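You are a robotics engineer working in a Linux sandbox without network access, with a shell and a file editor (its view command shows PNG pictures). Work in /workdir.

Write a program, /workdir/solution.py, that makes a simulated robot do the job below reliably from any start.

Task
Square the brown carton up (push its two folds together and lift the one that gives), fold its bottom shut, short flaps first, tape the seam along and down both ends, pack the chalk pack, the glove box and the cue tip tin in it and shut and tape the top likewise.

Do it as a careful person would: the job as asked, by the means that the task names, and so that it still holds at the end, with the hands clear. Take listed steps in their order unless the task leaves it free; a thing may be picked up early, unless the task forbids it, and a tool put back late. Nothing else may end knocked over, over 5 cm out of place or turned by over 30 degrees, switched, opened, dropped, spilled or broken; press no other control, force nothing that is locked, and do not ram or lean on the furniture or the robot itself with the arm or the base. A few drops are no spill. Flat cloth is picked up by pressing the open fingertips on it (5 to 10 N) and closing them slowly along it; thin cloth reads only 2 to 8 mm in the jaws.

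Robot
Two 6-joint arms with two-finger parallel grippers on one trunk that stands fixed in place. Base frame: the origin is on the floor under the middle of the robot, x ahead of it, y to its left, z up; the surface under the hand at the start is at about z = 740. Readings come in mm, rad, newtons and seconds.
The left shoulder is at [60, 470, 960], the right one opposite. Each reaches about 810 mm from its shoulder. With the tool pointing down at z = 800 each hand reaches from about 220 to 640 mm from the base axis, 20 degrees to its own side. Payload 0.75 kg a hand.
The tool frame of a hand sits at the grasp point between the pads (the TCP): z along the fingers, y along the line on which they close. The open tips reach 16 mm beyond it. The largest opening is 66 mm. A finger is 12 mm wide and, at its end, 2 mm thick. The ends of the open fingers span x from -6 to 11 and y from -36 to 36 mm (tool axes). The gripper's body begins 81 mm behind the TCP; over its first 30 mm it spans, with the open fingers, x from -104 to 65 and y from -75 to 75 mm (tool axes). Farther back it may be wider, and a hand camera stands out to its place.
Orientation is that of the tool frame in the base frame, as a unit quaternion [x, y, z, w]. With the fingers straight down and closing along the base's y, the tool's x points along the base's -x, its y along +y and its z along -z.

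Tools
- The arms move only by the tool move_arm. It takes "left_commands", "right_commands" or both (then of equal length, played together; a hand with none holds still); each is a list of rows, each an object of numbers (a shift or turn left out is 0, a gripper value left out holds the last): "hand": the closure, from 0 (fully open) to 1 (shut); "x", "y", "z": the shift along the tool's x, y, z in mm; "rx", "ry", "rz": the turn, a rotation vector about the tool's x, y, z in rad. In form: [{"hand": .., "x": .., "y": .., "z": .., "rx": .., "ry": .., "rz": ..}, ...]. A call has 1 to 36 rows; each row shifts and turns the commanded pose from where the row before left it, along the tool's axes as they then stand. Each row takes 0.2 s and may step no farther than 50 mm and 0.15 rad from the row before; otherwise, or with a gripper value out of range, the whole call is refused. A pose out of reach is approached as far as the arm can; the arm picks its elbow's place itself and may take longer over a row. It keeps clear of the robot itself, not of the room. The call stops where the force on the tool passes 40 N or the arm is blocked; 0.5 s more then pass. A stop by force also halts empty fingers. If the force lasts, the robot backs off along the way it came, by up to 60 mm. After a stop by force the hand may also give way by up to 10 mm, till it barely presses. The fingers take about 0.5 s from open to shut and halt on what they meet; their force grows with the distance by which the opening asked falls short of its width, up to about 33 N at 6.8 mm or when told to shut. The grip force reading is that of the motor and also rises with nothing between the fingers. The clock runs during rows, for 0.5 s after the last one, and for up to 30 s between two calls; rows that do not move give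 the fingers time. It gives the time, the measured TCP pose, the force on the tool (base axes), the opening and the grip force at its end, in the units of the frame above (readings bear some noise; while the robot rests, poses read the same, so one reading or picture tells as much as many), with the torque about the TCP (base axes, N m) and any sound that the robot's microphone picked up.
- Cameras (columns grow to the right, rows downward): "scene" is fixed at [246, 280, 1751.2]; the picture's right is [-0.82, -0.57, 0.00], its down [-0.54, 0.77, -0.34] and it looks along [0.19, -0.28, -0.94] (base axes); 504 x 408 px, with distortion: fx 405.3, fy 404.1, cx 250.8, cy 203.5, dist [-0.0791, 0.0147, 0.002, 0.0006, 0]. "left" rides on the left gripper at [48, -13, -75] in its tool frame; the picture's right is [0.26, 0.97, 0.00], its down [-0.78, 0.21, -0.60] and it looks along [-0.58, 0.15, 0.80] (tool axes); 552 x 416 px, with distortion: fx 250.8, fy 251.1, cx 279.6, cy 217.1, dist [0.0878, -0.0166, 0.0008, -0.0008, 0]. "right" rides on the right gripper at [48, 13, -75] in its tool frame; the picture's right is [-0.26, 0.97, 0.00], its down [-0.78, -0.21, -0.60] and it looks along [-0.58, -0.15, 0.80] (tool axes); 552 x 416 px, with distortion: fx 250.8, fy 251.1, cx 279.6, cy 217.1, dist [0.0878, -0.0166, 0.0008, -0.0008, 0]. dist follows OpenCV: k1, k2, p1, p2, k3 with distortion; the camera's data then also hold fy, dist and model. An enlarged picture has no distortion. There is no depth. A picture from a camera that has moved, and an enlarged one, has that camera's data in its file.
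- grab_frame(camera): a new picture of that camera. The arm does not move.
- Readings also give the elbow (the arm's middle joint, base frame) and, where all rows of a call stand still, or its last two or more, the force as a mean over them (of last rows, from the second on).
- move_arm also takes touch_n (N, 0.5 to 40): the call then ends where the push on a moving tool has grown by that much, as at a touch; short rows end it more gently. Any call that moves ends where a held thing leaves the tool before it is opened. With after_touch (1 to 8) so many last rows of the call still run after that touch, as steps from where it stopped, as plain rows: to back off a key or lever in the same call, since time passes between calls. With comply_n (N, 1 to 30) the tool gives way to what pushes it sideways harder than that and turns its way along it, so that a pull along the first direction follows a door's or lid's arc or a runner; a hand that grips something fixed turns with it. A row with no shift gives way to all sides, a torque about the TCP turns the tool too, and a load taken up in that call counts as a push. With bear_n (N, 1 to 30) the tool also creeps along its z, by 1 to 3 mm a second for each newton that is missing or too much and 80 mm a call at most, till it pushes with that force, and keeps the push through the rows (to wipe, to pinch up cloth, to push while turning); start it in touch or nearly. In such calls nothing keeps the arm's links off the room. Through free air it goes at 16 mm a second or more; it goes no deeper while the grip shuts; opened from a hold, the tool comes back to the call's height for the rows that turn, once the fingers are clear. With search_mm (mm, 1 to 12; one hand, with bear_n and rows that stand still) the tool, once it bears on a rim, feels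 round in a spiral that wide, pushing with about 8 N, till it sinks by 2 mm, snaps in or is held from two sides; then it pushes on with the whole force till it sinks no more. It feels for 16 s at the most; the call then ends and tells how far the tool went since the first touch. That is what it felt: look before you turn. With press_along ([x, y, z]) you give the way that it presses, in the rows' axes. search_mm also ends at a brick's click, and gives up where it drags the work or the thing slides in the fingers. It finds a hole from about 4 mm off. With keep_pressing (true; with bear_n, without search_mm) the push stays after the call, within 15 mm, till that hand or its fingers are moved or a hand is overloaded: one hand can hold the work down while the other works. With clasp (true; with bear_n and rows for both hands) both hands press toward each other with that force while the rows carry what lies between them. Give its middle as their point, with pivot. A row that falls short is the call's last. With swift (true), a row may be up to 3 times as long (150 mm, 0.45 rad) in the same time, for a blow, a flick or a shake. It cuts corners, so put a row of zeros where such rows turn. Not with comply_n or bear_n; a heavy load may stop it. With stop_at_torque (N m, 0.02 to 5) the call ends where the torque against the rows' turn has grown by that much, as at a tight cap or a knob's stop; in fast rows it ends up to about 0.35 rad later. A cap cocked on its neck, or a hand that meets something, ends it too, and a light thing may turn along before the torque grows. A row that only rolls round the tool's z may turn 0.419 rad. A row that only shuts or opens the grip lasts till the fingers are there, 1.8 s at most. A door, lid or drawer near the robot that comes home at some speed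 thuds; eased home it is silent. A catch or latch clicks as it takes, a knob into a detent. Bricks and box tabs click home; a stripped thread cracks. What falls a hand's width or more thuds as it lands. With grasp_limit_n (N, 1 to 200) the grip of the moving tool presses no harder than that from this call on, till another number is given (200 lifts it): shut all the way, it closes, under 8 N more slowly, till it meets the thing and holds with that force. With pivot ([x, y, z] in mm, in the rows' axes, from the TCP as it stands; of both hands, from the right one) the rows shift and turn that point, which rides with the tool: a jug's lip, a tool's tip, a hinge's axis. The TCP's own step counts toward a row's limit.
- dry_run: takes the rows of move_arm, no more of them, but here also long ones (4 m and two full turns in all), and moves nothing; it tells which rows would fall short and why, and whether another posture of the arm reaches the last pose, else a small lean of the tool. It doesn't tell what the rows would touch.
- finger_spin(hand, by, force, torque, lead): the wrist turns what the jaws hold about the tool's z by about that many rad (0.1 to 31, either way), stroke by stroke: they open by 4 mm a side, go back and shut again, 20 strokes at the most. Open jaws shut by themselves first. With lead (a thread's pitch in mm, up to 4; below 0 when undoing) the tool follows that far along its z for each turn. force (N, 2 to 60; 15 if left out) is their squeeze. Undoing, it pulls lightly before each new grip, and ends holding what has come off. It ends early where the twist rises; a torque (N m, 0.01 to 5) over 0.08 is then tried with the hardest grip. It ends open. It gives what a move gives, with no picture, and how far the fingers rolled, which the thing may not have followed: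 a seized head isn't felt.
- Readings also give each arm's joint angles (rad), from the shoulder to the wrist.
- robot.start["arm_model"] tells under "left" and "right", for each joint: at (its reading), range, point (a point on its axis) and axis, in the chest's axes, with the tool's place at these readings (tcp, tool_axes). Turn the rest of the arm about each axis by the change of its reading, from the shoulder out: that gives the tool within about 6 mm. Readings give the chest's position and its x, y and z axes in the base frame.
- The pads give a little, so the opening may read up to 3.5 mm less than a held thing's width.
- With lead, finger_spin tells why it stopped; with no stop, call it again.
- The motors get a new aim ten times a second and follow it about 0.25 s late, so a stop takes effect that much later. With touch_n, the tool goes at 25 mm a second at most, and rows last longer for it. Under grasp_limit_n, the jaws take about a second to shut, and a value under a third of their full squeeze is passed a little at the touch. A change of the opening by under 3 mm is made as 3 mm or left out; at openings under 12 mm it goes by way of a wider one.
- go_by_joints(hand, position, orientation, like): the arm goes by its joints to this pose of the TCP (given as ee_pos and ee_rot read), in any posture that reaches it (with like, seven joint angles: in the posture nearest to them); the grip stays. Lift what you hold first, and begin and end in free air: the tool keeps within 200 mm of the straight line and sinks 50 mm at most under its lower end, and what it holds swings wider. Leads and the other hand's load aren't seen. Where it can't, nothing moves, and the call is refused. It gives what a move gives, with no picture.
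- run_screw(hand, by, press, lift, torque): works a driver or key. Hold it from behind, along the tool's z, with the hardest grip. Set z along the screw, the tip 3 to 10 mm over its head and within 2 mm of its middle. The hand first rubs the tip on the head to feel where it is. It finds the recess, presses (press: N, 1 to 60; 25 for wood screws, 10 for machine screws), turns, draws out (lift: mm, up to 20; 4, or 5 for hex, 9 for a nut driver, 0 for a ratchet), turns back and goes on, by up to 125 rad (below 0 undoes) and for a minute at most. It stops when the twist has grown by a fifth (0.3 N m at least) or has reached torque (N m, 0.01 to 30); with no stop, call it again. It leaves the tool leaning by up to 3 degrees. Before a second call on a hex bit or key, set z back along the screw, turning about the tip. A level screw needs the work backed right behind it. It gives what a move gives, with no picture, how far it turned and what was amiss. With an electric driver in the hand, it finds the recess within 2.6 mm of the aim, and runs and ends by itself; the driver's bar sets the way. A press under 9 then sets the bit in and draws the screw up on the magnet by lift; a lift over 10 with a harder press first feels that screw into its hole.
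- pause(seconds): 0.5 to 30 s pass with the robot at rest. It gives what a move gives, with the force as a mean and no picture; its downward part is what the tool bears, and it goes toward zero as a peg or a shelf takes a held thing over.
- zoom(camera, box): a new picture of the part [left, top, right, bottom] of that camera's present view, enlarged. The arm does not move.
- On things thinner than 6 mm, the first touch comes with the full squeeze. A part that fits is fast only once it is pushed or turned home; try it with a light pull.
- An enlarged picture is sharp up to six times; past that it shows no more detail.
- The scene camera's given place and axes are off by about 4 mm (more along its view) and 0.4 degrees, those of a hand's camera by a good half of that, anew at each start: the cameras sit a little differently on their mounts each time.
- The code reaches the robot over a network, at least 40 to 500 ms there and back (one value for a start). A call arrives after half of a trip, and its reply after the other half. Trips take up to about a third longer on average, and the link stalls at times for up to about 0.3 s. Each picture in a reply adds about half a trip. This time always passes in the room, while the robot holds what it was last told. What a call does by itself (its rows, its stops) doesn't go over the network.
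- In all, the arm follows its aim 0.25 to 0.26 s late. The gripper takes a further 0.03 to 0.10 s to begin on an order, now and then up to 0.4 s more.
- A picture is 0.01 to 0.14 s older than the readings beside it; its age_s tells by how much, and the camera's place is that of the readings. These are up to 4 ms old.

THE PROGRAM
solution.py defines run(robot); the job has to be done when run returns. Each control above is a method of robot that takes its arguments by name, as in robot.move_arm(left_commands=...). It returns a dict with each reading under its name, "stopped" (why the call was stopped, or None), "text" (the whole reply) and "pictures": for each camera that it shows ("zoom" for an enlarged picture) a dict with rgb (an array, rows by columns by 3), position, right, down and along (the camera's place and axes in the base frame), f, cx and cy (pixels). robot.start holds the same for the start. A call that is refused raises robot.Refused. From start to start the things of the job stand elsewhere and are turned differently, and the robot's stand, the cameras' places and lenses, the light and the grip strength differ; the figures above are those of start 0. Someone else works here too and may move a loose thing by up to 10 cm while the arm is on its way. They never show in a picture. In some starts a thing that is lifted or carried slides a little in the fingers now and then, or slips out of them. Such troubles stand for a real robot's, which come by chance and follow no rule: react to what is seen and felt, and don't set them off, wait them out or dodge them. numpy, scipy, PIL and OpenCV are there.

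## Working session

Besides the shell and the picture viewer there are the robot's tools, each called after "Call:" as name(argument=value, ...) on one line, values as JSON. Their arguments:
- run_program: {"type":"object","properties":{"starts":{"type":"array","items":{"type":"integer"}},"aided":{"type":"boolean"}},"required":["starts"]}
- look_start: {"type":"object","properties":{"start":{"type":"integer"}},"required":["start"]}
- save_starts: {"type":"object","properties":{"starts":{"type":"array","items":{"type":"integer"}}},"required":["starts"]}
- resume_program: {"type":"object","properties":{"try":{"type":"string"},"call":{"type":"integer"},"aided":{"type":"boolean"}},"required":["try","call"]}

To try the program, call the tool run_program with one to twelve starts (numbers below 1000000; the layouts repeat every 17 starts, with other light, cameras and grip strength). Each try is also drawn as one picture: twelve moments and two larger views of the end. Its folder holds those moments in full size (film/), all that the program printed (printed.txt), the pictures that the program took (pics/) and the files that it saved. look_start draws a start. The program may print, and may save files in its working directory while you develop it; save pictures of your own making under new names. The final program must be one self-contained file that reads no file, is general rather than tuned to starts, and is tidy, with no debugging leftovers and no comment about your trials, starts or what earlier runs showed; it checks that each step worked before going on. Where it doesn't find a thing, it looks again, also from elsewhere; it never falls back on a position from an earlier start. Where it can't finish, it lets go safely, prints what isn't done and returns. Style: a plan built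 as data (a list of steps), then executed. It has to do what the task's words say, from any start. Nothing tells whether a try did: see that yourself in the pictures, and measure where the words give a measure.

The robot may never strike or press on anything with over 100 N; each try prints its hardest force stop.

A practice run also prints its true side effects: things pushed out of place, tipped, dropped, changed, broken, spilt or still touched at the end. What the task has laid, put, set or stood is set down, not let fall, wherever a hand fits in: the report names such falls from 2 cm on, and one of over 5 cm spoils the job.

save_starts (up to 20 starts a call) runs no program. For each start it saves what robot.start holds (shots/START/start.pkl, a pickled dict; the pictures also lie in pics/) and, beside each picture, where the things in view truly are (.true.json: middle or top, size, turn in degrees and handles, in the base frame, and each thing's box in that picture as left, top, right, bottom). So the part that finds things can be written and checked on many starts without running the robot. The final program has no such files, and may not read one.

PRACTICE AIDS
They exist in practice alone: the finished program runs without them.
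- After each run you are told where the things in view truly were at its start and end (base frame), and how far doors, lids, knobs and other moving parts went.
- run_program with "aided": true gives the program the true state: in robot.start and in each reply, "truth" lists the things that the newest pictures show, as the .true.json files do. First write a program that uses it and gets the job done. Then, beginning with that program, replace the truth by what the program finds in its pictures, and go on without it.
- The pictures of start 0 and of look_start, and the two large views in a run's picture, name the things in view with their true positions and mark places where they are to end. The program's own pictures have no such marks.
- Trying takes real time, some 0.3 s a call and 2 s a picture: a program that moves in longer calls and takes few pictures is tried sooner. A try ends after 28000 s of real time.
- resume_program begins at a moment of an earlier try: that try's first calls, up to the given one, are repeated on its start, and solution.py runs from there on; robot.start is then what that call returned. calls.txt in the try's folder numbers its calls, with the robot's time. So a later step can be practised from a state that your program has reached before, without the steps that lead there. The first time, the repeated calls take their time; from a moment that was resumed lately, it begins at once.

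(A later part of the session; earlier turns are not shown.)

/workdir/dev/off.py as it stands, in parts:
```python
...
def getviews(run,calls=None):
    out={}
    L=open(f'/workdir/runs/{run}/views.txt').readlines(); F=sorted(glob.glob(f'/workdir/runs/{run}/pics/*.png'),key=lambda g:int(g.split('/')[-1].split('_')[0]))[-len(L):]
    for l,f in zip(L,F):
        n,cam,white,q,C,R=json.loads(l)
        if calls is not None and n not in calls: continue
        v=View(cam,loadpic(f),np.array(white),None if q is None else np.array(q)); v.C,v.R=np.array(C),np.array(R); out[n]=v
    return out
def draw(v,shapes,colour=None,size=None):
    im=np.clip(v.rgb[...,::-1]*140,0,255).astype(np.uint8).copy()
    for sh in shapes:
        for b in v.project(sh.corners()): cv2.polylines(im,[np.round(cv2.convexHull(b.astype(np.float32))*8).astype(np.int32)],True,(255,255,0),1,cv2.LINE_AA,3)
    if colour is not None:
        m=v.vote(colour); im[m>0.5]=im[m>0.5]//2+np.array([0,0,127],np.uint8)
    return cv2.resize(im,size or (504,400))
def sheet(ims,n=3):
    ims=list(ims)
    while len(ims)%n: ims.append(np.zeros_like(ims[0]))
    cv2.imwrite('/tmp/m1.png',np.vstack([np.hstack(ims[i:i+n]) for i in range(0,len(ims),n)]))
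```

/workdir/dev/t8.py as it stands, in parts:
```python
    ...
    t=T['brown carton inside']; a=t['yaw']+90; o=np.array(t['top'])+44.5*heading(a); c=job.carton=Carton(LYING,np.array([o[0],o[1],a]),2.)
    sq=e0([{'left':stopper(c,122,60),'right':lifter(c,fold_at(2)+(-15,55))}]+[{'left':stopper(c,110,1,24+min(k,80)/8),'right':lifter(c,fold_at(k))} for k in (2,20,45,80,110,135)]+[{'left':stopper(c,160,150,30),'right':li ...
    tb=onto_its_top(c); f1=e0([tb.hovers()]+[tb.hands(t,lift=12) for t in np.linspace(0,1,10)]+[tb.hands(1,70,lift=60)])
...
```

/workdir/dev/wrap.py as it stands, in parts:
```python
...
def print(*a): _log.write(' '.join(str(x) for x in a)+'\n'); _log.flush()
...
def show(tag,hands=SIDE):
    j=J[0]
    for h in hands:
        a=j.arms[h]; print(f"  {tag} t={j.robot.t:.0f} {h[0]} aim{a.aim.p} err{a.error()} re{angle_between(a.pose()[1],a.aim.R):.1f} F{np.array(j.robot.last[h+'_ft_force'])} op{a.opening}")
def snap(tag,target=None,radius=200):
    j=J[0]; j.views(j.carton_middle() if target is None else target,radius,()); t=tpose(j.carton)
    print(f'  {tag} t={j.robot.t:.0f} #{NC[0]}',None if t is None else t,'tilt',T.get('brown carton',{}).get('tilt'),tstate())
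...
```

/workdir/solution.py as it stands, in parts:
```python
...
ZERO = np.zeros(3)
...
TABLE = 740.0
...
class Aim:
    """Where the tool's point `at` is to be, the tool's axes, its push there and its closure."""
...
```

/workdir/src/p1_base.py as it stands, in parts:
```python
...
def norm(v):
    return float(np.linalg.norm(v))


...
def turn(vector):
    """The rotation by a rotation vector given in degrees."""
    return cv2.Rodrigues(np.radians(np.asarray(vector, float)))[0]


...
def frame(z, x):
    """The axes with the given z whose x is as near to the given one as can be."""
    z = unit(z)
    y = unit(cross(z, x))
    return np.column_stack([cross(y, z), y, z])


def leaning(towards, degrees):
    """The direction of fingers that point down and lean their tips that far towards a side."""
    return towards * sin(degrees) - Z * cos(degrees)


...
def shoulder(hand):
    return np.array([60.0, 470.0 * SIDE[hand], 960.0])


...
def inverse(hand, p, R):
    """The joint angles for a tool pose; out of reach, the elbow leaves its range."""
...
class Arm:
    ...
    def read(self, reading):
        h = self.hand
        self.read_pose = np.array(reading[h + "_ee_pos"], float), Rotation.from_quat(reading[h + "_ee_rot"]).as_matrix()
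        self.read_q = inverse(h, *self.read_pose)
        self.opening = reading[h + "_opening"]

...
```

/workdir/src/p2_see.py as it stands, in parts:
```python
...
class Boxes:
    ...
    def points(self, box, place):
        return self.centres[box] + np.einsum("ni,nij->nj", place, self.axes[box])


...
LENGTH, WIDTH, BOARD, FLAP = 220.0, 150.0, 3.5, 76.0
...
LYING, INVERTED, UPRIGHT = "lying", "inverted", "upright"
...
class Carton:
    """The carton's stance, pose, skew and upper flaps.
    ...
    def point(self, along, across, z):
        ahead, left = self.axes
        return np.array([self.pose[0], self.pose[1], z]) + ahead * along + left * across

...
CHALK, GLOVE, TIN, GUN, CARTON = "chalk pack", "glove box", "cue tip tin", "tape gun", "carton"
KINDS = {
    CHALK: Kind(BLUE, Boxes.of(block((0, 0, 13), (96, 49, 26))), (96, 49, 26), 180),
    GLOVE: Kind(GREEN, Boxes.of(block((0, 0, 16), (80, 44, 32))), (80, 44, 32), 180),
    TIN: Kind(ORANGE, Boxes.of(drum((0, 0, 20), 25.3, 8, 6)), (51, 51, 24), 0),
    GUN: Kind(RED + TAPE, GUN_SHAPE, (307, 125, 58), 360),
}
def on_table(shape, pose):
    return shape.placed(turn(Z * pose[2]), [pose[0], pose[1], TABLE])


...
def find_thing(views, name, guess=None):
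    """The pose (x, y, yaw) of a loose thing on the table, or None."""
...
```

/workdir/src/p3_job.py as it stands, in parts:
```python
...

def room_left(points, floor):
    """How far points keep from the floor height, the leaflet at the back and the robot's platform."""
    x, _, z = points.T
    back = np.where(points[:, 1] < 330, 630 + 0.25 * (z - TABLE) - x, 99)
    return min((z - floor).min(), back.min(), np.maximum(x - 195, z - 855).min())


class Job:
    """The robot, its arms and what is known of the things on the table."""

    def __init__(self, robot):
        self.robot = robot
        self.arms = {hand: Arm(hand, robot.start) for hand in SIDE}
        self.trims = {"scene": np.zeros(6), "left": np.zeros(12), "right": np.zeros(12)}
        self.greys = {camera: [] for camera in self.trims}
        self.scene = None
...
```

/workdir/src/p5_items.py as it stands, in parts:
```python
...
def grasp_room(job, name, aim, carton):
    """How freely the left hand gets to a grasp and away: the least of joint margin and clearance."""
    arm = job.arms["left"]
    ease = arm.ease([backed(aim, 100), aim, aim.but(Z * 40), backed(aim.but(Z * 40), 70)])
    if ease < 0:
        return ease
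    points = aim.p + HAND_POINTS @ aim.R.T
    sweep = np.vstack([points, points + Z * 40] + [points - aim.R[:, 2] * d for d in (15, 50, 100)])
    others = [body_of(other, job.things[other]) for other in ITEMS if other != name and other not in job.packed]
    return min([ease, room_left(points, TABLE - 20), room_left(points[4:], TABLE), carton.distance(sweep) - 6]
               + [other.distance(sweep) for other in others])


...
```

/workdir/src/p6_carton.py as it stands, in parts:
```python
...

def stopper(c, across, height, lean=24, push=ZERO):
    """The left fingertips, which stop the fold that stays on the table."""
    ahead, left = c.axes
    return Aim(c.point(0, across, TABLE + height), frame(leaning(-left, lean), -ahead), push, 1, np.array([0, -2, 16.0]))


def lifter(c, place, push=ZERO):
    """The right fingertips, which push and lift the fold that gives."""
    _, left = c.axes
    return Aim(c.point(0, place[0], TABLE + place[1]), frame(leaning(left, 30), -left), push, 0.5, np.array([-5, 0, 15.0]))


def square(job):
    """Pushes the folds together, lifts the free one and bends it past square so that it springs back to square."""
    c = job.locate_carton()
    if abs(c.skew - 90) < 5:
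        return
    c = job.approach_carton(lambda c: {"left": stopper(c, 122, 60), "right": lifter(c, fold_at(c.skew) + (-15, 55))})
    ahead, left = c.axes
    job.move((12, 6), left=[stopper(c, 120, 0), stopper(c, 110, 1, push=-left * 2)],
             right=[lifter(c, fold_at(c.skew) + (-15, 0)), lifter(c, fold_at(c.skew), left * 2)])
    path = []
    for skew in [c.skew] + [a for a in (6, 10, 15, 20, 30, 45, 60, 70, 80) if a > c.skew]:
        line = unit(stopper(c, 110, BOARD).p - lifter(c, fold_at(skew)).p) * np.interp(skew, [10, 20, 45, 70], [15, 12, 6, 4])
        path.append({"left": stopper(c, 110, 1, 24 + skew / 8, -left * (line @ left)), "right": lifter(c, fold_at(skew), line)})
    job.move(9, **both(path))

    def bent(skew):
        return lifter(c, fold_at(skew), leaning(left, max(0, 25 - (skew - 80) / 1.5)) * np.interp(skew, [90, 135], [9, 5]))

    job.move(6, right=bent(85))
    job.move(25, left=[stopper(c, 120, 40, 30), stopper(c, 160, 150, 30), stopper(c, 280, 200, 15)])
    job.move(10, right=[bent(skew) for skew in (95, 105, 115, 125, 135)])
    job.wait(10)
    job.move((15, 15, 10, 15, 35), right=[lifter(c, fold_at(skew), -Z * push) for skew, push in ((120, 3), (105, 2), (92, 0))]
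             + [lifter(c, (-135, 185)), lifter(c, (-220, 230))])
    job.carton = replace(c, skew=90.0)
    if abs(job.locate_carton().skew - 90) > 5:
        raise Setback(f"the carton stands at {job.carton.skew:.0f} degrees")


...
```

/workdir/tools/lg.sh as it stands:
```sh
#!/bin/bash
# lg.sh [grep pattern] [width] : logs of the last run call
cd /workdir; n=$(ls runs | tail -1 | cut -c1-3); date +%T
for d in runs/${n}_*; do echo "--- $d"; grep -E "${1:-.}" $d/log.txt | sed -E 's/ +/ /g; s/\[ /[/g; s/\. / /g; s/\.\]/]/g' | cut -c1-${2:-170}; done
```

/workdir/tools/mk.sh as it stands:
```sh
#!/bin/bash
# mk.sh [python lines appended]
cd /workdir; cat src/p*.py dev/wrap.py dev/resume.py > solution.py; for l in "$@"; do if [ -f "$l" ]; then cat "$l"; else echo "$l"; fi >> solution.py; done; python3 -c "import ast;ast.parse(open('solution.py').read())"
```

View /tmp/m1.png

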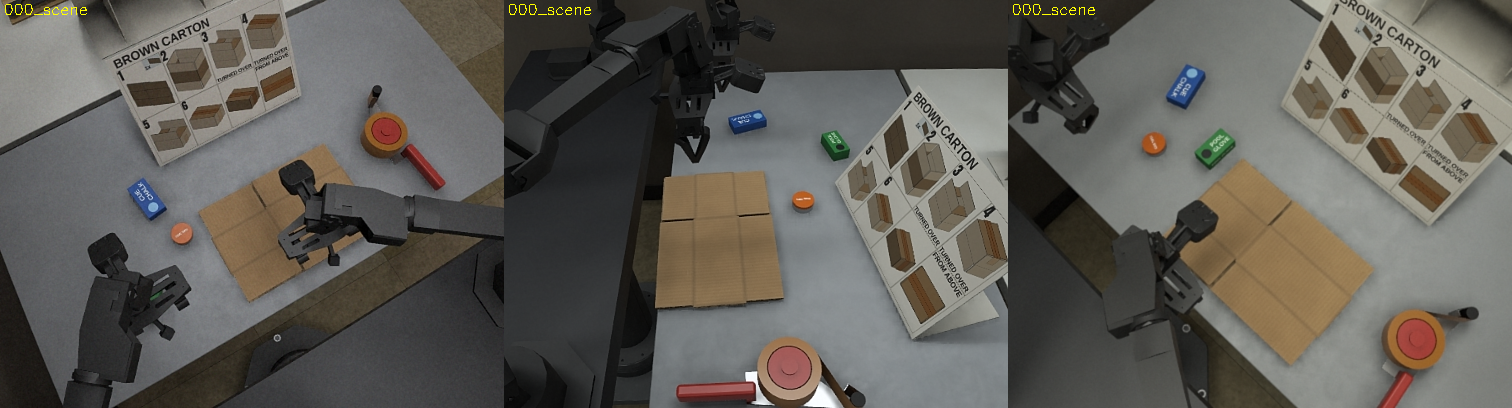

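```bash
cd /workdir; python3 - <<'E'
s=open('src/p3_job.py').read()
a=s.index('def room_left'); b=s.index('class Job')
s=s[:a]+'''def room_left(points, floor, back=630):
    """How far points keep from the floor height, the leaflet at the back and the robot's platform."""
    x, _, z = points.T
    return min((z - floor).min(), (back + 0.3 * (z - TABLE) - x).min(), np.maximum(x - 195, z - 855).min())


'''+s[b:]
open('src/p3_job.py','w').write(s)
s=open('src/p5_items.py').read()
s=s.replace("room_left(points, TABLE - 20), room_left(points[4:], TABLE), carton","room_left(points[4:], TABLE, max(630, aim.p[0] + 50)), carton")
open('src/p5_items.py','w').write(s)
s=open('src/p6_carton.py').read()
s=s.replace('''    return Aim(c.point(0, across, TABLE + height), frame(leaning(-left, lean), -ahead), push''','''    stretch = np.clip((norm(c.point(0, LENGTH / 2, 960) - shoulder("left")) - 560) / 6, 0, 20)
    R = turn(-left * stretch) @ frame(leaning(-left, lean), -ahead)
    return Aim(c.point(0, across, TABLE + height), R, push''')
s=s.replace("stopper(c, 160, 150, 30), stopper(c, 280, 200, 15)]","stopper(c, 160, 150, 30), stopper(c, 220, 200, 20)]")
open('src/p6_carton.py','w').write(s)
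E
sed -i 's/stopper(c,280,200,15)/stopper(c,220,200,20)/' dev/t8.py; python3 dev/t8.py 2>&1 | sed -E 's/ +/ /g; s/\. / /g' | head -17 | grep -E '^(5|6|7|8|1[0-6]) '; python3 - <<'E'
exec(open('/workdir/dev/off.py').read())
c=Carton(LYING,np.array([351,-79,23.]),2.)
for a in (stopper(c,122,60),stopper(c,110,1),stopper(c,110,1,34),stopper(c,160,150,30),stopper(c,220,200,20)): print(np.degrees(inverse('left',a.tcp,a.R)))
E
```

```text
5 [424 -86 2.] [23, 38] [26, 29] 3 glo[469 90 34] t20 r0 a0>[460 220 0] 0.2
6 [454 -55 0.] [22, 34] [24, 28] 3 cue[547 111 -84] t20 r0 a0>[520 310 -60] cha[668 146 9] t30 r-16 a0>[400 370 0] 0.2
7 [344 -6 2.] [17, 27] [22, 25] 3 glo[658 181 106] t30 r8 a0>[520 400 -60] cue[ 549 -10 -177] t40 r0 a0>[520 220 -60] 0.2
8 [454 -55 0.] [22, 34] [24, 28] 3 glo[ 497 154 -129] t20 r0 a0>[520 250 -90] cha[ 616 193 -109] t20 r16 a0>[520 400 -90] 0.2
10 [331 -54 11.] [8, 36] [15, 29] 3 glo[420 133 118] t20 r0 a0>[400 220 -60] 0.2
11 [427 -49 10.] [18, 31] [27, 25] 3 glo[ 424 163 -155] t20 r0 a0>[430 220 0] cha[603 145 176] t20 r0 a0>[520 310 -30] 0.2
12 [ 466 -128 -11.] [11, 32] [9, 29] 3 glo[413 80 -8] t20 r0 a0>[310 280 0] 0.2
13 [454 -55 0.] [22, 34] [24, 28] 3 glo[552 107 0] t20 r0 a0>[460 310 0] 0.2
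14 [351 -79 23.] [-19, 31] [6, 26] 3 glo[481 130 114] t20 r0 a0>[490 220 -60] cue[527 -5 6] t30 r0 a0>[520 340 -60] 0.2
15 [454 -55 0.] [22, 34] [24, 28] 3 glo[472 116 -47] t20 r0 a0>[520 220 -60] cha[ 643 159 -134] t20 r-24 a0>[520 340 0] 0.2
16 [413 -84 24.] [3, 21] [13, 18] 3 cue[439 147 125] t20 r0 a0>[400 220 -60] cha[685 148 124] t40 r16 a0>[460 370 -60] 0.2
[-59.54  27.25 105.39  -7.54  23.72 -76.27]
[-59.75  36.76 102.54 -10.04  17.11 -73.77]
[-59.15  35.85 110.44 -90.6    4.38   7.13]
[-58.32   9.23 115.47  -9.94  25.93 -73.51]
[-57.63  -1.34 114.77  -4.37  46.9  -78.2 ]
```

```bash
cd /workdir; python3 - <<'E'
s=open('src/p6_carton.py').read()
a=s.index('def stopper('); b=s.index('def lifter(')
s=s[:a]+'''def stopper(c, across, height, lean=24, push=ZERO):
    """The left fingertips, which stop the fold that stays on the table."""
    ahead, left = c.axes
    stretch = np.interp(norm(c.point(0, LENGTH / 2, 960) - shoulder("left")), [500, 560, 680], [-14, 0, 20])
    R = turn(-left * stretch) @ frame(leaning(-left, lean), -ahead)
    return Aim(c.point(0, across, TABLE + height), R, push, 1, np.array([0, -2, 16.0]))


'''+s[b:]
open('src/p6_carton.py','w').write(s)
E
python3 dev/t8.py 2>&1 | sed -E 's/ +/ /g; s/\. / /g' | head -17 | cut -c1-32 | tr '\n' '|'; cat > dev/x2.py <<'E'
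_grip=Job.grip
def grip(s,hand,closure,*a,**k):
    if closure==1: show('pre',[hand])
    _grip(s,hand,closure,*a,**k)
    if closure==1: print('  gripped',s.arms[hand].opening)
Job.grip=grip
_wait=Job.wait
def wait(s,t): show('w'); snap('w'); _wait(s,t)
Job.wait=wait
E
tools/mk.sh dev/x2.py
```

```text
0 [452 -30 -1.] [22, 31] [25, 28|1 [384 -36 -3.] [25, 27] [27, 25|2 [438 -87 5.] [21, 34] [27, 28]|3 [404 -55 0.] [25, 32] [27, 29]|4 [424 -56 -24.] [13, 15] [8, 12|5 [424 -86 2.] [23, 38] [26, 29]|6 [454 -55 0.] [22, 34] [24, 28]|7 [344 -6 2.] [32, 27] [22, 25] |8 [454 -55 0.] [22, 34] [24, 28]|9 [419 -29 14.] [25, 28] [22, 23|10 [331 -54 11.] [23, 36] [15, 2|11 [427 -49 10.] [24, 31] [27, 2|12 [ 466 -128 -11.] [11, 32] [9,|13 [454 -55 0.] [22, 34] [24, 28|14 [351 -79 23.] [11, 31] [6, 26|15 [454 -55 0.] [22, 34] [24, 28|16 [413 -84 24.] [6, 21] [13, 18|
```

Call:
run_program(starts=[7,14,15], aided=true)

```text
start 7: the program ran to its end; ended at 165 s after 90 calls; force stops 0; side effects: none; picture: runs/033_start7/film.png
truly, at the start (base frame, mm): brown carton middle [344.0, -6.0, 742.0], turned -88.0 degrees; chalk pack middle [431.0, 296.0, 753.0], turned -161.0 degrees; brown carton inside top [300.0, -8.0, 818.0], turned -88.0 degrees; glove box middle [658.0, 181.0, 756.0], turned 106.0 degrees; cue tip tin middle [549.0, -10.0, 752.0], turned -177.0 degrees; brown carton left wall middle [343.0, 29.0, 748.0], turned to 2.0 degrees (shut 90.0, open 0.0); brown carton left top flap middle [428.0, 33.0, 748.0], turned to 0.0 degrees (shut 90.0, open 0.0); brown carton left bottom flap middle [258.0, 26.0, 748.0], turned to 0.0 degrees (shut 90.0, open 0.0); brown carton back wall middle [350.0, -156.0, 751.0], turned to 178.0 degrees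 (shut 90.0, open 0.0); brown carton front top flap middle [433.0, -2.0, 742.0], turned to 0.0 degrees (shut 90.0, open 0.0); brown carton back bottom flap middle [261.0, -159.0, 751.0], turned to 0.0 degrees (shut 90.0, open 0.0); brown carton right wall middle [351.0, -191.0, 744.0], turned to 2.0 degrees (shut 90.0, open 0.0); brown carton back top flap middle [439.0, -152.0, 751.0], turned to 0.0 degrees (shut 90.0, open 0.0); brown carton right bottom flap middle [266.0, -194.0, 744.0], turned to -0.0 degrees (shut 90.0, open 0.0); brown carton front bottom flap middle [256.0, -9.0, 742.0], turned to 0.0 degrees (shut 90.0, open 0.0); brown carton right top flap middle [436.0, -187.0, 744.0], turned to -0.0 degrees (shut 90.0, open 0.0)
truly, at the end (base frame, mm): chalk pack middle [431.0, 296.0, 753.0], turned -161.0 degrees; brown carton inside top [300.0, -8.0, 818.0], turned -88.0 degrees; glove box middle [656.0, 187.0, 756.0], turned 114.0 degrees; cue tip tin middle [549.0, -10.0, 752.0], turned -177.0 degrees; brown carton left top flap middle [428.0, 33.0, 748.0], turned to 0.0 degrees (shut 90.0, open 0.0); brown carton front top flap middle [433.0, -2.0, 742.0], turned to 0.0 degrees (shut 90.0, open 0.0); red tape gun middle [437.0, -422.0, 769.0], turned 0.0 degrees; brown carton left wall middle [343.0, 29.0, 748.0], turned to 2.0 degrees (shut 90.0, open 0.0); leaflet middle [770.0, -132.0, 873.0], turned -80.0 degrees; brown carton back top flap middle [439.0, -152.0, 751.0], turned to 0.0 degrees (shut 90.0, open 0.0); brown carton right bottom flap middle [266.0, -194.0, 744.0], turned to -0.0 degrees (shut 90.0, open 0.0); brown carton right wall middle [351.0, -191.0, 744.0], turned to 2.0 degrees (shut 90.0, open 0.0); brown carton left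 bottom flap middle [258.0, 26.0, 748.0], turned to 0.0 degrees (shut 90.0, open 0.0); brown carton back bottom flap middle [261.0, -159.0, 751.0], turned to 0.0 degrees (shut 90.0, open 0.0)
truly, parts that move: brown carton left wall turns from 90 (shut) to 0 (open) degrees: 2 at the start, 2 to 2 on the way, 2 at the end; brown carton left top flap turns from 90 (shut) to 0 (open) degrees: 0 at the start, 0 to 0 on the way, 0 at the end; brown carton left bottom flap turns from 90 (shut) to 0 (open) degrees: 0 at the start, 0 to 0 on the way, 0 at the end; brown carton back wall turns from 90 (shut) to 0 (open) degrees: 178 at the start, 178 to 178 on the way, 178 at the end; brown carton front top flap turns from 90 (shut) to 0 (open) degrees: 0 at the start, 0 to 0 on the way, 0 at the end; brown carton back bottom flap turns from 90 (shut) to 0 (open) degrees: 0 at the start, 0 to 0 on the way, 0 at the end; brown carton right wall turns from 90 (shut) to 0 (open) degrees: 2 at the start, 2 to 2 on the way, 2 at the end; brown carton back top flap turns from 90 (shut) to 0 (open) degrees: 0 at the start, 0 to 0 on the way, 0 at the end

start 14: the program ran to its end; ended at 207 s after 129 calls; force stops 0; side effects: none; picture: runs/033_start14/film.png
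truly, at the start (base frame, mm): brown carton middle [351.0, -79.0, 742.0], turned -67.0 degrees; chalk pack middle [354.0, 232.0, 753.0], turned -168.0 degrees; brown carton inside top [310.0, -96.0, 818.0], turned -67.0 degrees; glove box middle [481.0, 130.0, 756.0], turned 114.0 degrees; cue tip tin middle [527.0, -5.0, 752.0], turned 6.0 degrees; brown carton front bottom flap middle [269.0, -113.0, 742.0], turned to 0.0 degrees (shut 90.0, open 0.0); brown carton left bottom flap middle [260.0, -79.0, 748.0], turned to 0.0 degrees (shut 90.0, open 0.0); brown carton left wall middle [338.0, -47.0, 748.0], turned to 2.0 degrees (shut 90.0, open 0.0); brown carton back wall middle [409.0, -218.0, 751.0], turned to 178.0 degrees (shut 90.0, open 0.0); brown carton back bottom flap middle [327.0, -252.0, 751.0], turned to 0.0 degrees (shut 90.0, open 0.0); brown carton left top flap middle [416.0, -14.0, 748.0], turned to 0.0 degrees (shut 90.0, open 0.0); brown carton front top flap middle [434.0, -45.0, 742.0], turned to 0.0 degrees (shut 90.0, open 0.0); brown carton right bottom flap middle [344.0, -283.0, 744.0], turned to -0.0 degrees (shut 90.0, open 0.0); brown carton right wall middle [423.0, -250.0, 744.0], turned to 2.0 degrees (shut 90.0, open 0.0); brown carton back top flap middle [491.0, -184.0, 751.0], turned to 0.0 degrees (shut 90.0, open 0.0); brown carton right top flap middle [501.0, -218.0, 744.0], turned to -0.0 degrees (shut 90.0, open 0.0)
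truly, at the end (base frame, mm): brown carton middle [333.0, -42.0, 742.0], turned -68.0 degrees; chalk pack middle [354.0, 232.0, 753.0], turned -168.0 degrees; brown carton inside top [292.0, -58.0, 818.0], turned -68.0 degrees; glove box middle [494.0, 218.0, 756.0], turned 120.0 degrees; cue tip tin middle [524.0, 337.0, 752.0], turned -9.0 degrees; brown carton back bottom flap middle [300.0, -196.0, 819.0], turned to -0.0 degrees (shut 90.0, open 0.0); brown carton back wall middle [382.0, -163.0, 819.0], turned to 150.8 degrees (shut 90.0, open 0.0); brown carton right bottom flap middle [321.0, -237.0, 779.0], turned to -0.0 degrees (shut 90.0, open 0.0); brown carton right wall middle [399.0, -205.0, 779.0], turned to 29.2 degrees (shut 90.0, open 0.0); brown carton back top flap middle [464.0, -129.0, 819.0], turned to -0.0 degrees (shut 90.0, open 0.0); brown carton left top flap middle [394.0, 33.0, 782.0], turned to 0.0 degrees (shut 90.0, open 0.0); brown carton left wall middle [316.0, 1.0, 782.0], turned to 29.2 degrees (shut 90.0, open 0.0); brown carton right top flap middle [478.0, -173.0, 779.0], turned to -0.0 degrees (shut 90.0, open 0.0); brown carton left bottom flap middle [237.0, -31.0, 782.0], turned to 0.0 degrees (shut 90.0, open 0.0); brown carton front top flap middle [415.0, -8.0, 742.0], turned to 0.0 degrees (shut 90.0, open 0.0); brown carton front bottom flap middle [251.0, -75.0, 742.0], turned to 0.0 degrees (shut 90.0, open 0.0)
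truly, parts that move: brown carton front bottom flap turns from 90 (shut) to 0 (open) degrees: 0 at the start, 0 to 0 on the way, 0 at the end; brown carton left bottom flap turns from 90 (shut) to 0 (open) degrees: 0 at the start, 0 to 0 on the way, 0 at the end; brown carton left wall turns from 90 (shut) to 0 (open) degrees: 2 at the start, 2 to 83.6 on the way, 29.2 at the end; brown carton back wall turns from 90 (shut) to 0 (open) degrees: 178 at the start, 96.4 to 178 on the way, 150.8 at the end; brown carton back bottom flap turns from 90 (shut) to 0 (open) degrees: 0 at the start, 0 to 0 on the way, -0 at the end; brown carton left top flap turns from 90 (shut) to 0 (open) degrees: 0 at the start, 0 to 0 on the way, 0 at the end; brown carton front top flap turns from 90 (shut) to 0 (open) degrees: 0 at the start, 0 to 0 on the way, 0 at the end; brown carton right bottom flap turns from 90 (shut) to 0 (open) degrees: -0 at the start, -0 to -0 on the way, -0 at the end

start 15: the program ran to its end; ended at 178 s after 107 calls; force stops 0; side effects: none; picture: runs/033_start15/film.png
truly, at the start (base frame, mm): brown carton middle [455.0, -55.0, 742.0], turned -90.0 degrees; chalk pack middle [643.0, 159.0, 753.0], turned -134.0 degrees; brown carton inside top [410.0, -55.0, 818.0], turned -90.0 degrees; glove box middle [472.0, 116.0, 756.0], turned -47.0 degrees; cue tip tin middle [387.0, 232.0, 752.0], turned -81.0 degrees; brown carton front bottom flap middle [366.0, -55.0, 742.0], turned to 0.0 degrees (shut 90.0, open 0.0); brown carton back bottom flap middle [366.0, -205.0, 751.0], turned to 0.0 degrees (shut 90.0, open 0.0); brown carton left bottom flap middle [370.0, -20.0, 748.0], turned to 0.0 degrees (shut 90.0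, open 0.0); brown carton back wall middle [455.0, -205.0, 751.0], turned to 178.0 degrees (shut 90.0, open 0.0); brown carton left wall middle [455.0, -20.0, 748.0], turned to 2.0 degrees (shut 90.0, open 0.0); brown carton front top flap middle [544.0, -55.0, 742.0], turned to 0.0 degrees (shut 90.0, open 0.0); brown carton left top flap middle [540.0, -20.0, 748.0], turned to 0.0 degrees (shut 90.0, open 0.0); brown carton back top flap middle [544.0, -205.0, 751.0], turned to 0.0 degrees (shut 90.0, open 0.0); red tape gun middle [484.0, -463.0, 769.0], turned 5.0 degrees; leaflet middle [829.0, -130.0, 873.0], turned -90.0 degrees
truly, at the end (base frame, mm): brown carton middle [455.0, -55.0, 742.0], turned -90.0 degrees; chalk pack middle [671.0, 139.0, 753.0], turned -131.0 degrees; brown carton inside top [410.0, -55.0, 818.0], turned -90.0 degrees; glove box middle [514.0, 221.0, 756.0], turned -60.0 degrees; cue tip tin middle [387.0, 232.0, 752.0], turned -81.0 degrees; red tape gun middle [484.0, -463.0, 769.0], turned 5.0 degrees; brown carton left bottom flap middle [370.0, -20.0, 748.0], turned to 0.0 degrees (shut 90.0, open 0.0); brown carton left wall middle [455.0, -20.0, 748.0], turned to 2.0 degrees (shut 90.0, open 0.0); brown carton front bottom flap middle [366.0, -55.0, 742.0], turned to 0.0 degrees (shut 90.0, open 0.0); brown carton left top flap middle [540.0, -20.0, 748.0], turned to 0.0 degrees (shut 90.0, open 0.0); brown carton right bottom flap middle [370.0, -240.0, 744.0], turned to -0.0 degrees (shut 90.0, open 0.0); brown carton front top flap middle [544.0, -55.0, 742.0], turned to 0.0 degrees (shut 90.0, open 0.0); brown carton back bottom flap middle [366.0, -205.0, 751.0], turned to 0.0 degrees (shut 90.0, open 0.0); brown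 carton right wall middle [455.0, -240.0, 744.0], turned to 2.0 degrees (shut 90.0, open 0.0); brown carton back wall middle [455.0, -205.0, 751.0], turned to 178.0 degrees (shut 90.0, open 0.0)
truly, parts that move: brown carton front bottom flap turns from 90 (shut) to 0 (open) degrees: 0 at the start, 0 to 0 on the way, 0 at the end; brown carton back bottom flap turns from 90 (shut) to 0 (open) degrees: 0 at the start, 0 to 0 on the way, 0 at the end; brown carton left bottom flap turns from 90 (shut) to 0 (open) degrees: 0 at the start, 0 to 0 on the way, 0 at the end; brown carton back wall turns from 90 (shut) to 0 (open) degrees: 178 at the start, 178 to 178 on the way, 178 at the end; brown carton left wall turns from 90 (shut) to 0 (open) degrees: 2 at the start, 2 to 2 on the way, 2 at the end; brown carton front top flap turns from 90 (shut) to 0 (open) degrees: 0 at the start, 0 to 0 on the way, 0 at the end; brown carton left top flap turns from 90 (shut) to 0 (open) degrees: 0 at the start, 0 to 0 on the way, 0 at the end; brown carton back top flap turns from 90 (shut) to 0 (open) degrees: 0 at the start, 0 to 0 on the way, 0 at the end
```

```bash
cd /workdir; tools/lg.sh
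```

```text
14:23:33
--- runs/033_start14
== 0 learn how the arms and cameras are misread t=0 #0
 carton #4 [362 -72.2 22.5 2 0 0 0 0 ] n170 s1.00 d2.4 err [11 6.8 -0.5] bW=178 rW=2
 carton #80 [362 -71.6 22.5 2 0 0 0 0 ] n167 s0.99 d2.4 err [11 7.4 -0.5] bW=178 lW=2 rW=2
 trims 37 res 0.36 err [-2.7 0.7 -0.3] [0.6 0 -0.5 -2 1.9 0 ] [0 0.5 -0.6 0.6 1.5 -0.7]
== 1 clear the work area t=119 #80
 cue tip tin #83 [525.8 -5.9 0 ] n94 s0.97 d2.2 err [-1.2 -0.9 -0 ] 
 glove box #83 [480.7 129.5 -65.3] n138 s0.93 d1.8 err [-0.3 -0.5 0.7] 
 chalk pack #83 [350.5 232.4 12.6] n141 s1.00 d1.5 err [-3.5 0.4 0.6] 
 glove box #86 [476.8 130.1 -65.9] n129 s1.00 d1.1 err [-4.2 0.1 0.1] 
 pre t=129 l aim[476.8 130.1 766 ] err[-0.5 -2.2 1.6] re0.3 F[-5.3 4.8 2.6] op60.1
 gripped 42.5
 cue tip tin #96 [526.2 -6.1 0 ] n97 s1.00 d2.1 err [-0.8 -1.1 0 ] 
 glove box #96 [493.2 218.9 -60.1] n149 s1.00 d1.7 err [-0.8 0.9 -0.1] 
 chalk pack #96 [350.7 232.4 12.7] n141 s1.00 d1.5 err [-3.3 0.4 0.7] 
 cue tip tin #99 [523.2 -6.6 0 ] n91 s0.95 d0.8 err [-3.8 -1.6 0 ] 
 pre t=148 l aim[523.6 -7 763 ] err[-0.4 -1.1 -1.5] re0.5 F[-9.4 9.2 2.3] op65.9
 gripped 48.6
 cue tip tin #109 [523.8 340 -60 ] n95 s1.00 d1.9 err [-0.2 3 -0 ] 
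 glove box #109 [493.2 218.5 -60.4] n150 s0.99 d1.7 err [-0.8 0.5 -0.4] 
 chalk pack #109 [350.6 232.3 12.7] n143 s1.00 d1.5 err [-3.4 0.3 0.7] 
== 2 square the carton up t=164 #109
 carton #113 [348.8 -81 22.7 2 0 0 0 0 ] n328 s0.99 d0.9 err [-2.2 -2 -0.3] bW=178 lW=2 rW=2
 carton #117 [349.8 -80.6 22.4 2 0 0 0 0 ] n132 s0.97 d1.2 err [-1.2 -1.6 -0.6] bW=178 lW=2 rW=2
 w t=189 l aim[263.8 122 940 ] err[0.1 -0.5 1.9] re0.4 F[0 0.3 -4.1] op0.0
 w t=189 r aim[350.3 -84.6 849.6] err[0.3 -1.7 -2.3] re0.6 F[-3.9 -4.7 1.5] op33.1
 w t=189 #123 [333 -42 22] tilt 0 bW=151 lW=29 rW=29
 carton #129 [330.4 -39.6 22.3 29.2 0 0 0 0 ] n236 s1.00 d1.0 err [-2.6 2.4 0.3] bW=151 lW=29 rW=29
Traceback (most recent call last):
 File "solution.py", line 1471, in run
 try: ok=carry_out(job,step) if RETRY else step.action(job,*step.arguments) or True
 ~~~~~~~~~~~^^^^^^^^^^^^^^^^^^^^^
 File "solution.py", line 1163, in square
 raise Setback(f"the carton stands at {job.carton.skew:.0f} degrees")
<run_path>.Setback: the carton stands at 29 degrees
--- runs/033_start15
== 0 learn how the arms and cameras are misread t=0 #0
 carton #4 [461.1 -53.9 0 2 0 0 0 0 ] n377 s1.00 d2.9 err [6.1 1.1 0 ] bW=178
 carton #81 [461.1 -53.8 0.1 2 0 0 0 0 ] n377 s1.00 d2.9 err [6.1 1.2 0.1] bW=178 lW=2 rW=2
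 trims 37 res 0.20 err [3.2 -0.8 -0.2] [0.2 0.1 -0.1 -1.4 -1.1 -0 ] [1.2 0.4 -0.5 -3.1 -0.7 3.2]
== 1 clear the work area t=130 #81
 cue tip tin #84 [390.6 230.6 0 ] n47 s1.00 d1.5 err [3.6 -1.4 0 ] 
 glove box #84 [475.1 114.2 -46.8] n108 s0.87 d1.7 err [3.1 -1.8 0.2] 
 chalk pack #84 [649.3 157.7 44.9] n165 s0.99 d2.2 err [6.3 -1.3 -1.1] 
 glove box #87 [475.3 114.7 -47 ] n106 s1.00 d0.9 err [3.3 -1.3 0 ] 
 pre t=141 l aim[475.3 114.7 766 ] err[0.9 -2.2 0.8] re0.4 F[-5 5 2.2] op60.0
 gripped 42.2
 cue tip tin #97 [390.8 230.3 0 ] n47 s1.00 d1.5 err [3.8 -1.7 0 ] 
 glove box #97 [518.6 219.1 -60.1] n76 s1.00 d1.7 err [4.6 -1.9 -0.1] 
 chalk pack #97 [649.4 157.5 45 ] n166 s0.99 d2.1 err [6.4 -1.5 -1 ] 
 chalk pack #100 [647.1 157.4 45.2] n101 s0.94 d0.7 err [4.1 -1.6 -0.8] 
 pre t=166 l aim[647.1 157.4 774.4] err[-1.2 -2.6 -2.4] re0.9 F[-10.2 6.7 3 ] op66.0
 gripped 0.0
 chalk pack #107 [676.8 137.4 48.2] n155 s0.92 d2.2 err [5.8 -1.6 -0.8] 
Traceback (most recent call last):
 File "solution.py", line 1471, in run
 try: ok=carry_out(job,step) if RETRY else step.action(job,*step.arguments) or True
 ~~~~~~~~~~~^^^^^^^^^^^^^^^^^^^^^
 File "solution.py", line 1103, in clear_work_area
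 raise Setback("out of reach: " + ", ".join(awkward))
<run_path>.Setback: out of reach: chalk pack
--- runs/033_start7
== 0 learn how the arms and cameras are misread t=0 #0
 carton #4 [338.7 1.5 2.6 2 0 0 0 0 ] n145 s1.00 d2.9 err [-5.3 7.5 0.6] bW=178 rW=2
 carton #81 [338.7 2 2.6 2 0 0 0 0 ] n143 s1.00 d2.9 err [-5.3 8 0.6] bW=178 lW=2 rW=2
 trims 36 res 0.17 err [-1.3 -4.7 0 ] [-0.5 0.2 -0.7 -0.7 -0.5 -1.4] [0.5 0.5 -0.1 -3.3 1.2 -0.8]
== 1 clear the work area t=145 #81
 cue tip tin #84 [551.1 -18.3 -0 ] n75 s0.85 d2.2 err [2.1 -8.3 0 ] 
 glove box #84 [662.5 173.6 -75.2] n146 s0.99 d2.3 err [4.5 -7.4 -1.2] 
 chalk pack #84 [435.3 290.8 19 ] n162 s1.00 d1.6 err [4.3 -5.2 -0 ] 
 glove box #87 [660.2 169.6 -74.1] n113 s0.86 d1.4 err [2.2 -11.4 -0.1] 
 pre t=159 l aim[656.4 183.1 769.9] err[0.2 0.4 -0.9] re0.5 F[-11 4.7 1.6] op60.1
 gripped 43.9
 STOP 164.4 stopped in row 8 (left hand): the held thing left the tool; the commanded pose is now the measured one
~~^^^^^^^^^^^
 File "solution.py", line 1082, in put_aside
 grasp = pick_up(job, name, shifting_grasp)
 File "solution.py", line 1033, in pick_up
 job.move((10, 20), left=[lifted, backed(lifted, 70)])
 ~~~~~~~~^^^^^^^^^^^^^^^^^^^^^^^^^^^^^^^^^^^^^^^^^^^^^
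 File "solution.py", line 728, in move
 self.play({hand: path + path[-1:] * hold for hand, path in paths.items()})
 ~~~~~~~~~^^^^^^^^^^^^^^^^^^^^^^^^^^^^^^^^^^^^^^^^^^^^^^^^^^^^^^^^^^^^^^^^^
 File "solution.py", line 715, in play
 raise Setback(f"a move was stopped: {stopped}")
<run_path>.Setback: a move was stopped: stopped in row 8 (left hand): the held thing left the tool; the commanded pose is now the measured one
```

```bash
cd /workdir; cat > dev/t10.py <<'E'
exec(open('dev/off.py').read())
V=getviews('033_start7',[86,87]); sh=on_table(KINDS[GLOVE].shape,(660.2,169.6,-74.1))
ims=[draw(v,[sh]) for v in V.values()]
f=sorted(glob.glob('runs/033_start7/film/*')); print(f[-3:]); ims.append(cv2.resize(cv2.imread(f[-1]),(504,400))); sheet(ims)
for v in V.values(): print(v.camera,find_thing([v],GLOVE),v.C, v.joints)
E
python3 dev/t10.py; tail -4 runs/033_start7/calls.txt
```

```text
['runs/033_start7/film/09_133s.png', 'runs/033_start7/film/10_155s.png', 'runs/033_start7/film/11_165s.png']
scene None [ 399.07 -679.4  1518.95] None
left [660.77 168.45 -74.01] [596.44 302.51 894.17] [-0.27  0.83  1.06 -0.47  0.94  1.32]
87 155.8 s grab_frame
88 158.6 s move_arm
89 160.9 s move_arm
90 164.4 s move_arm
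```

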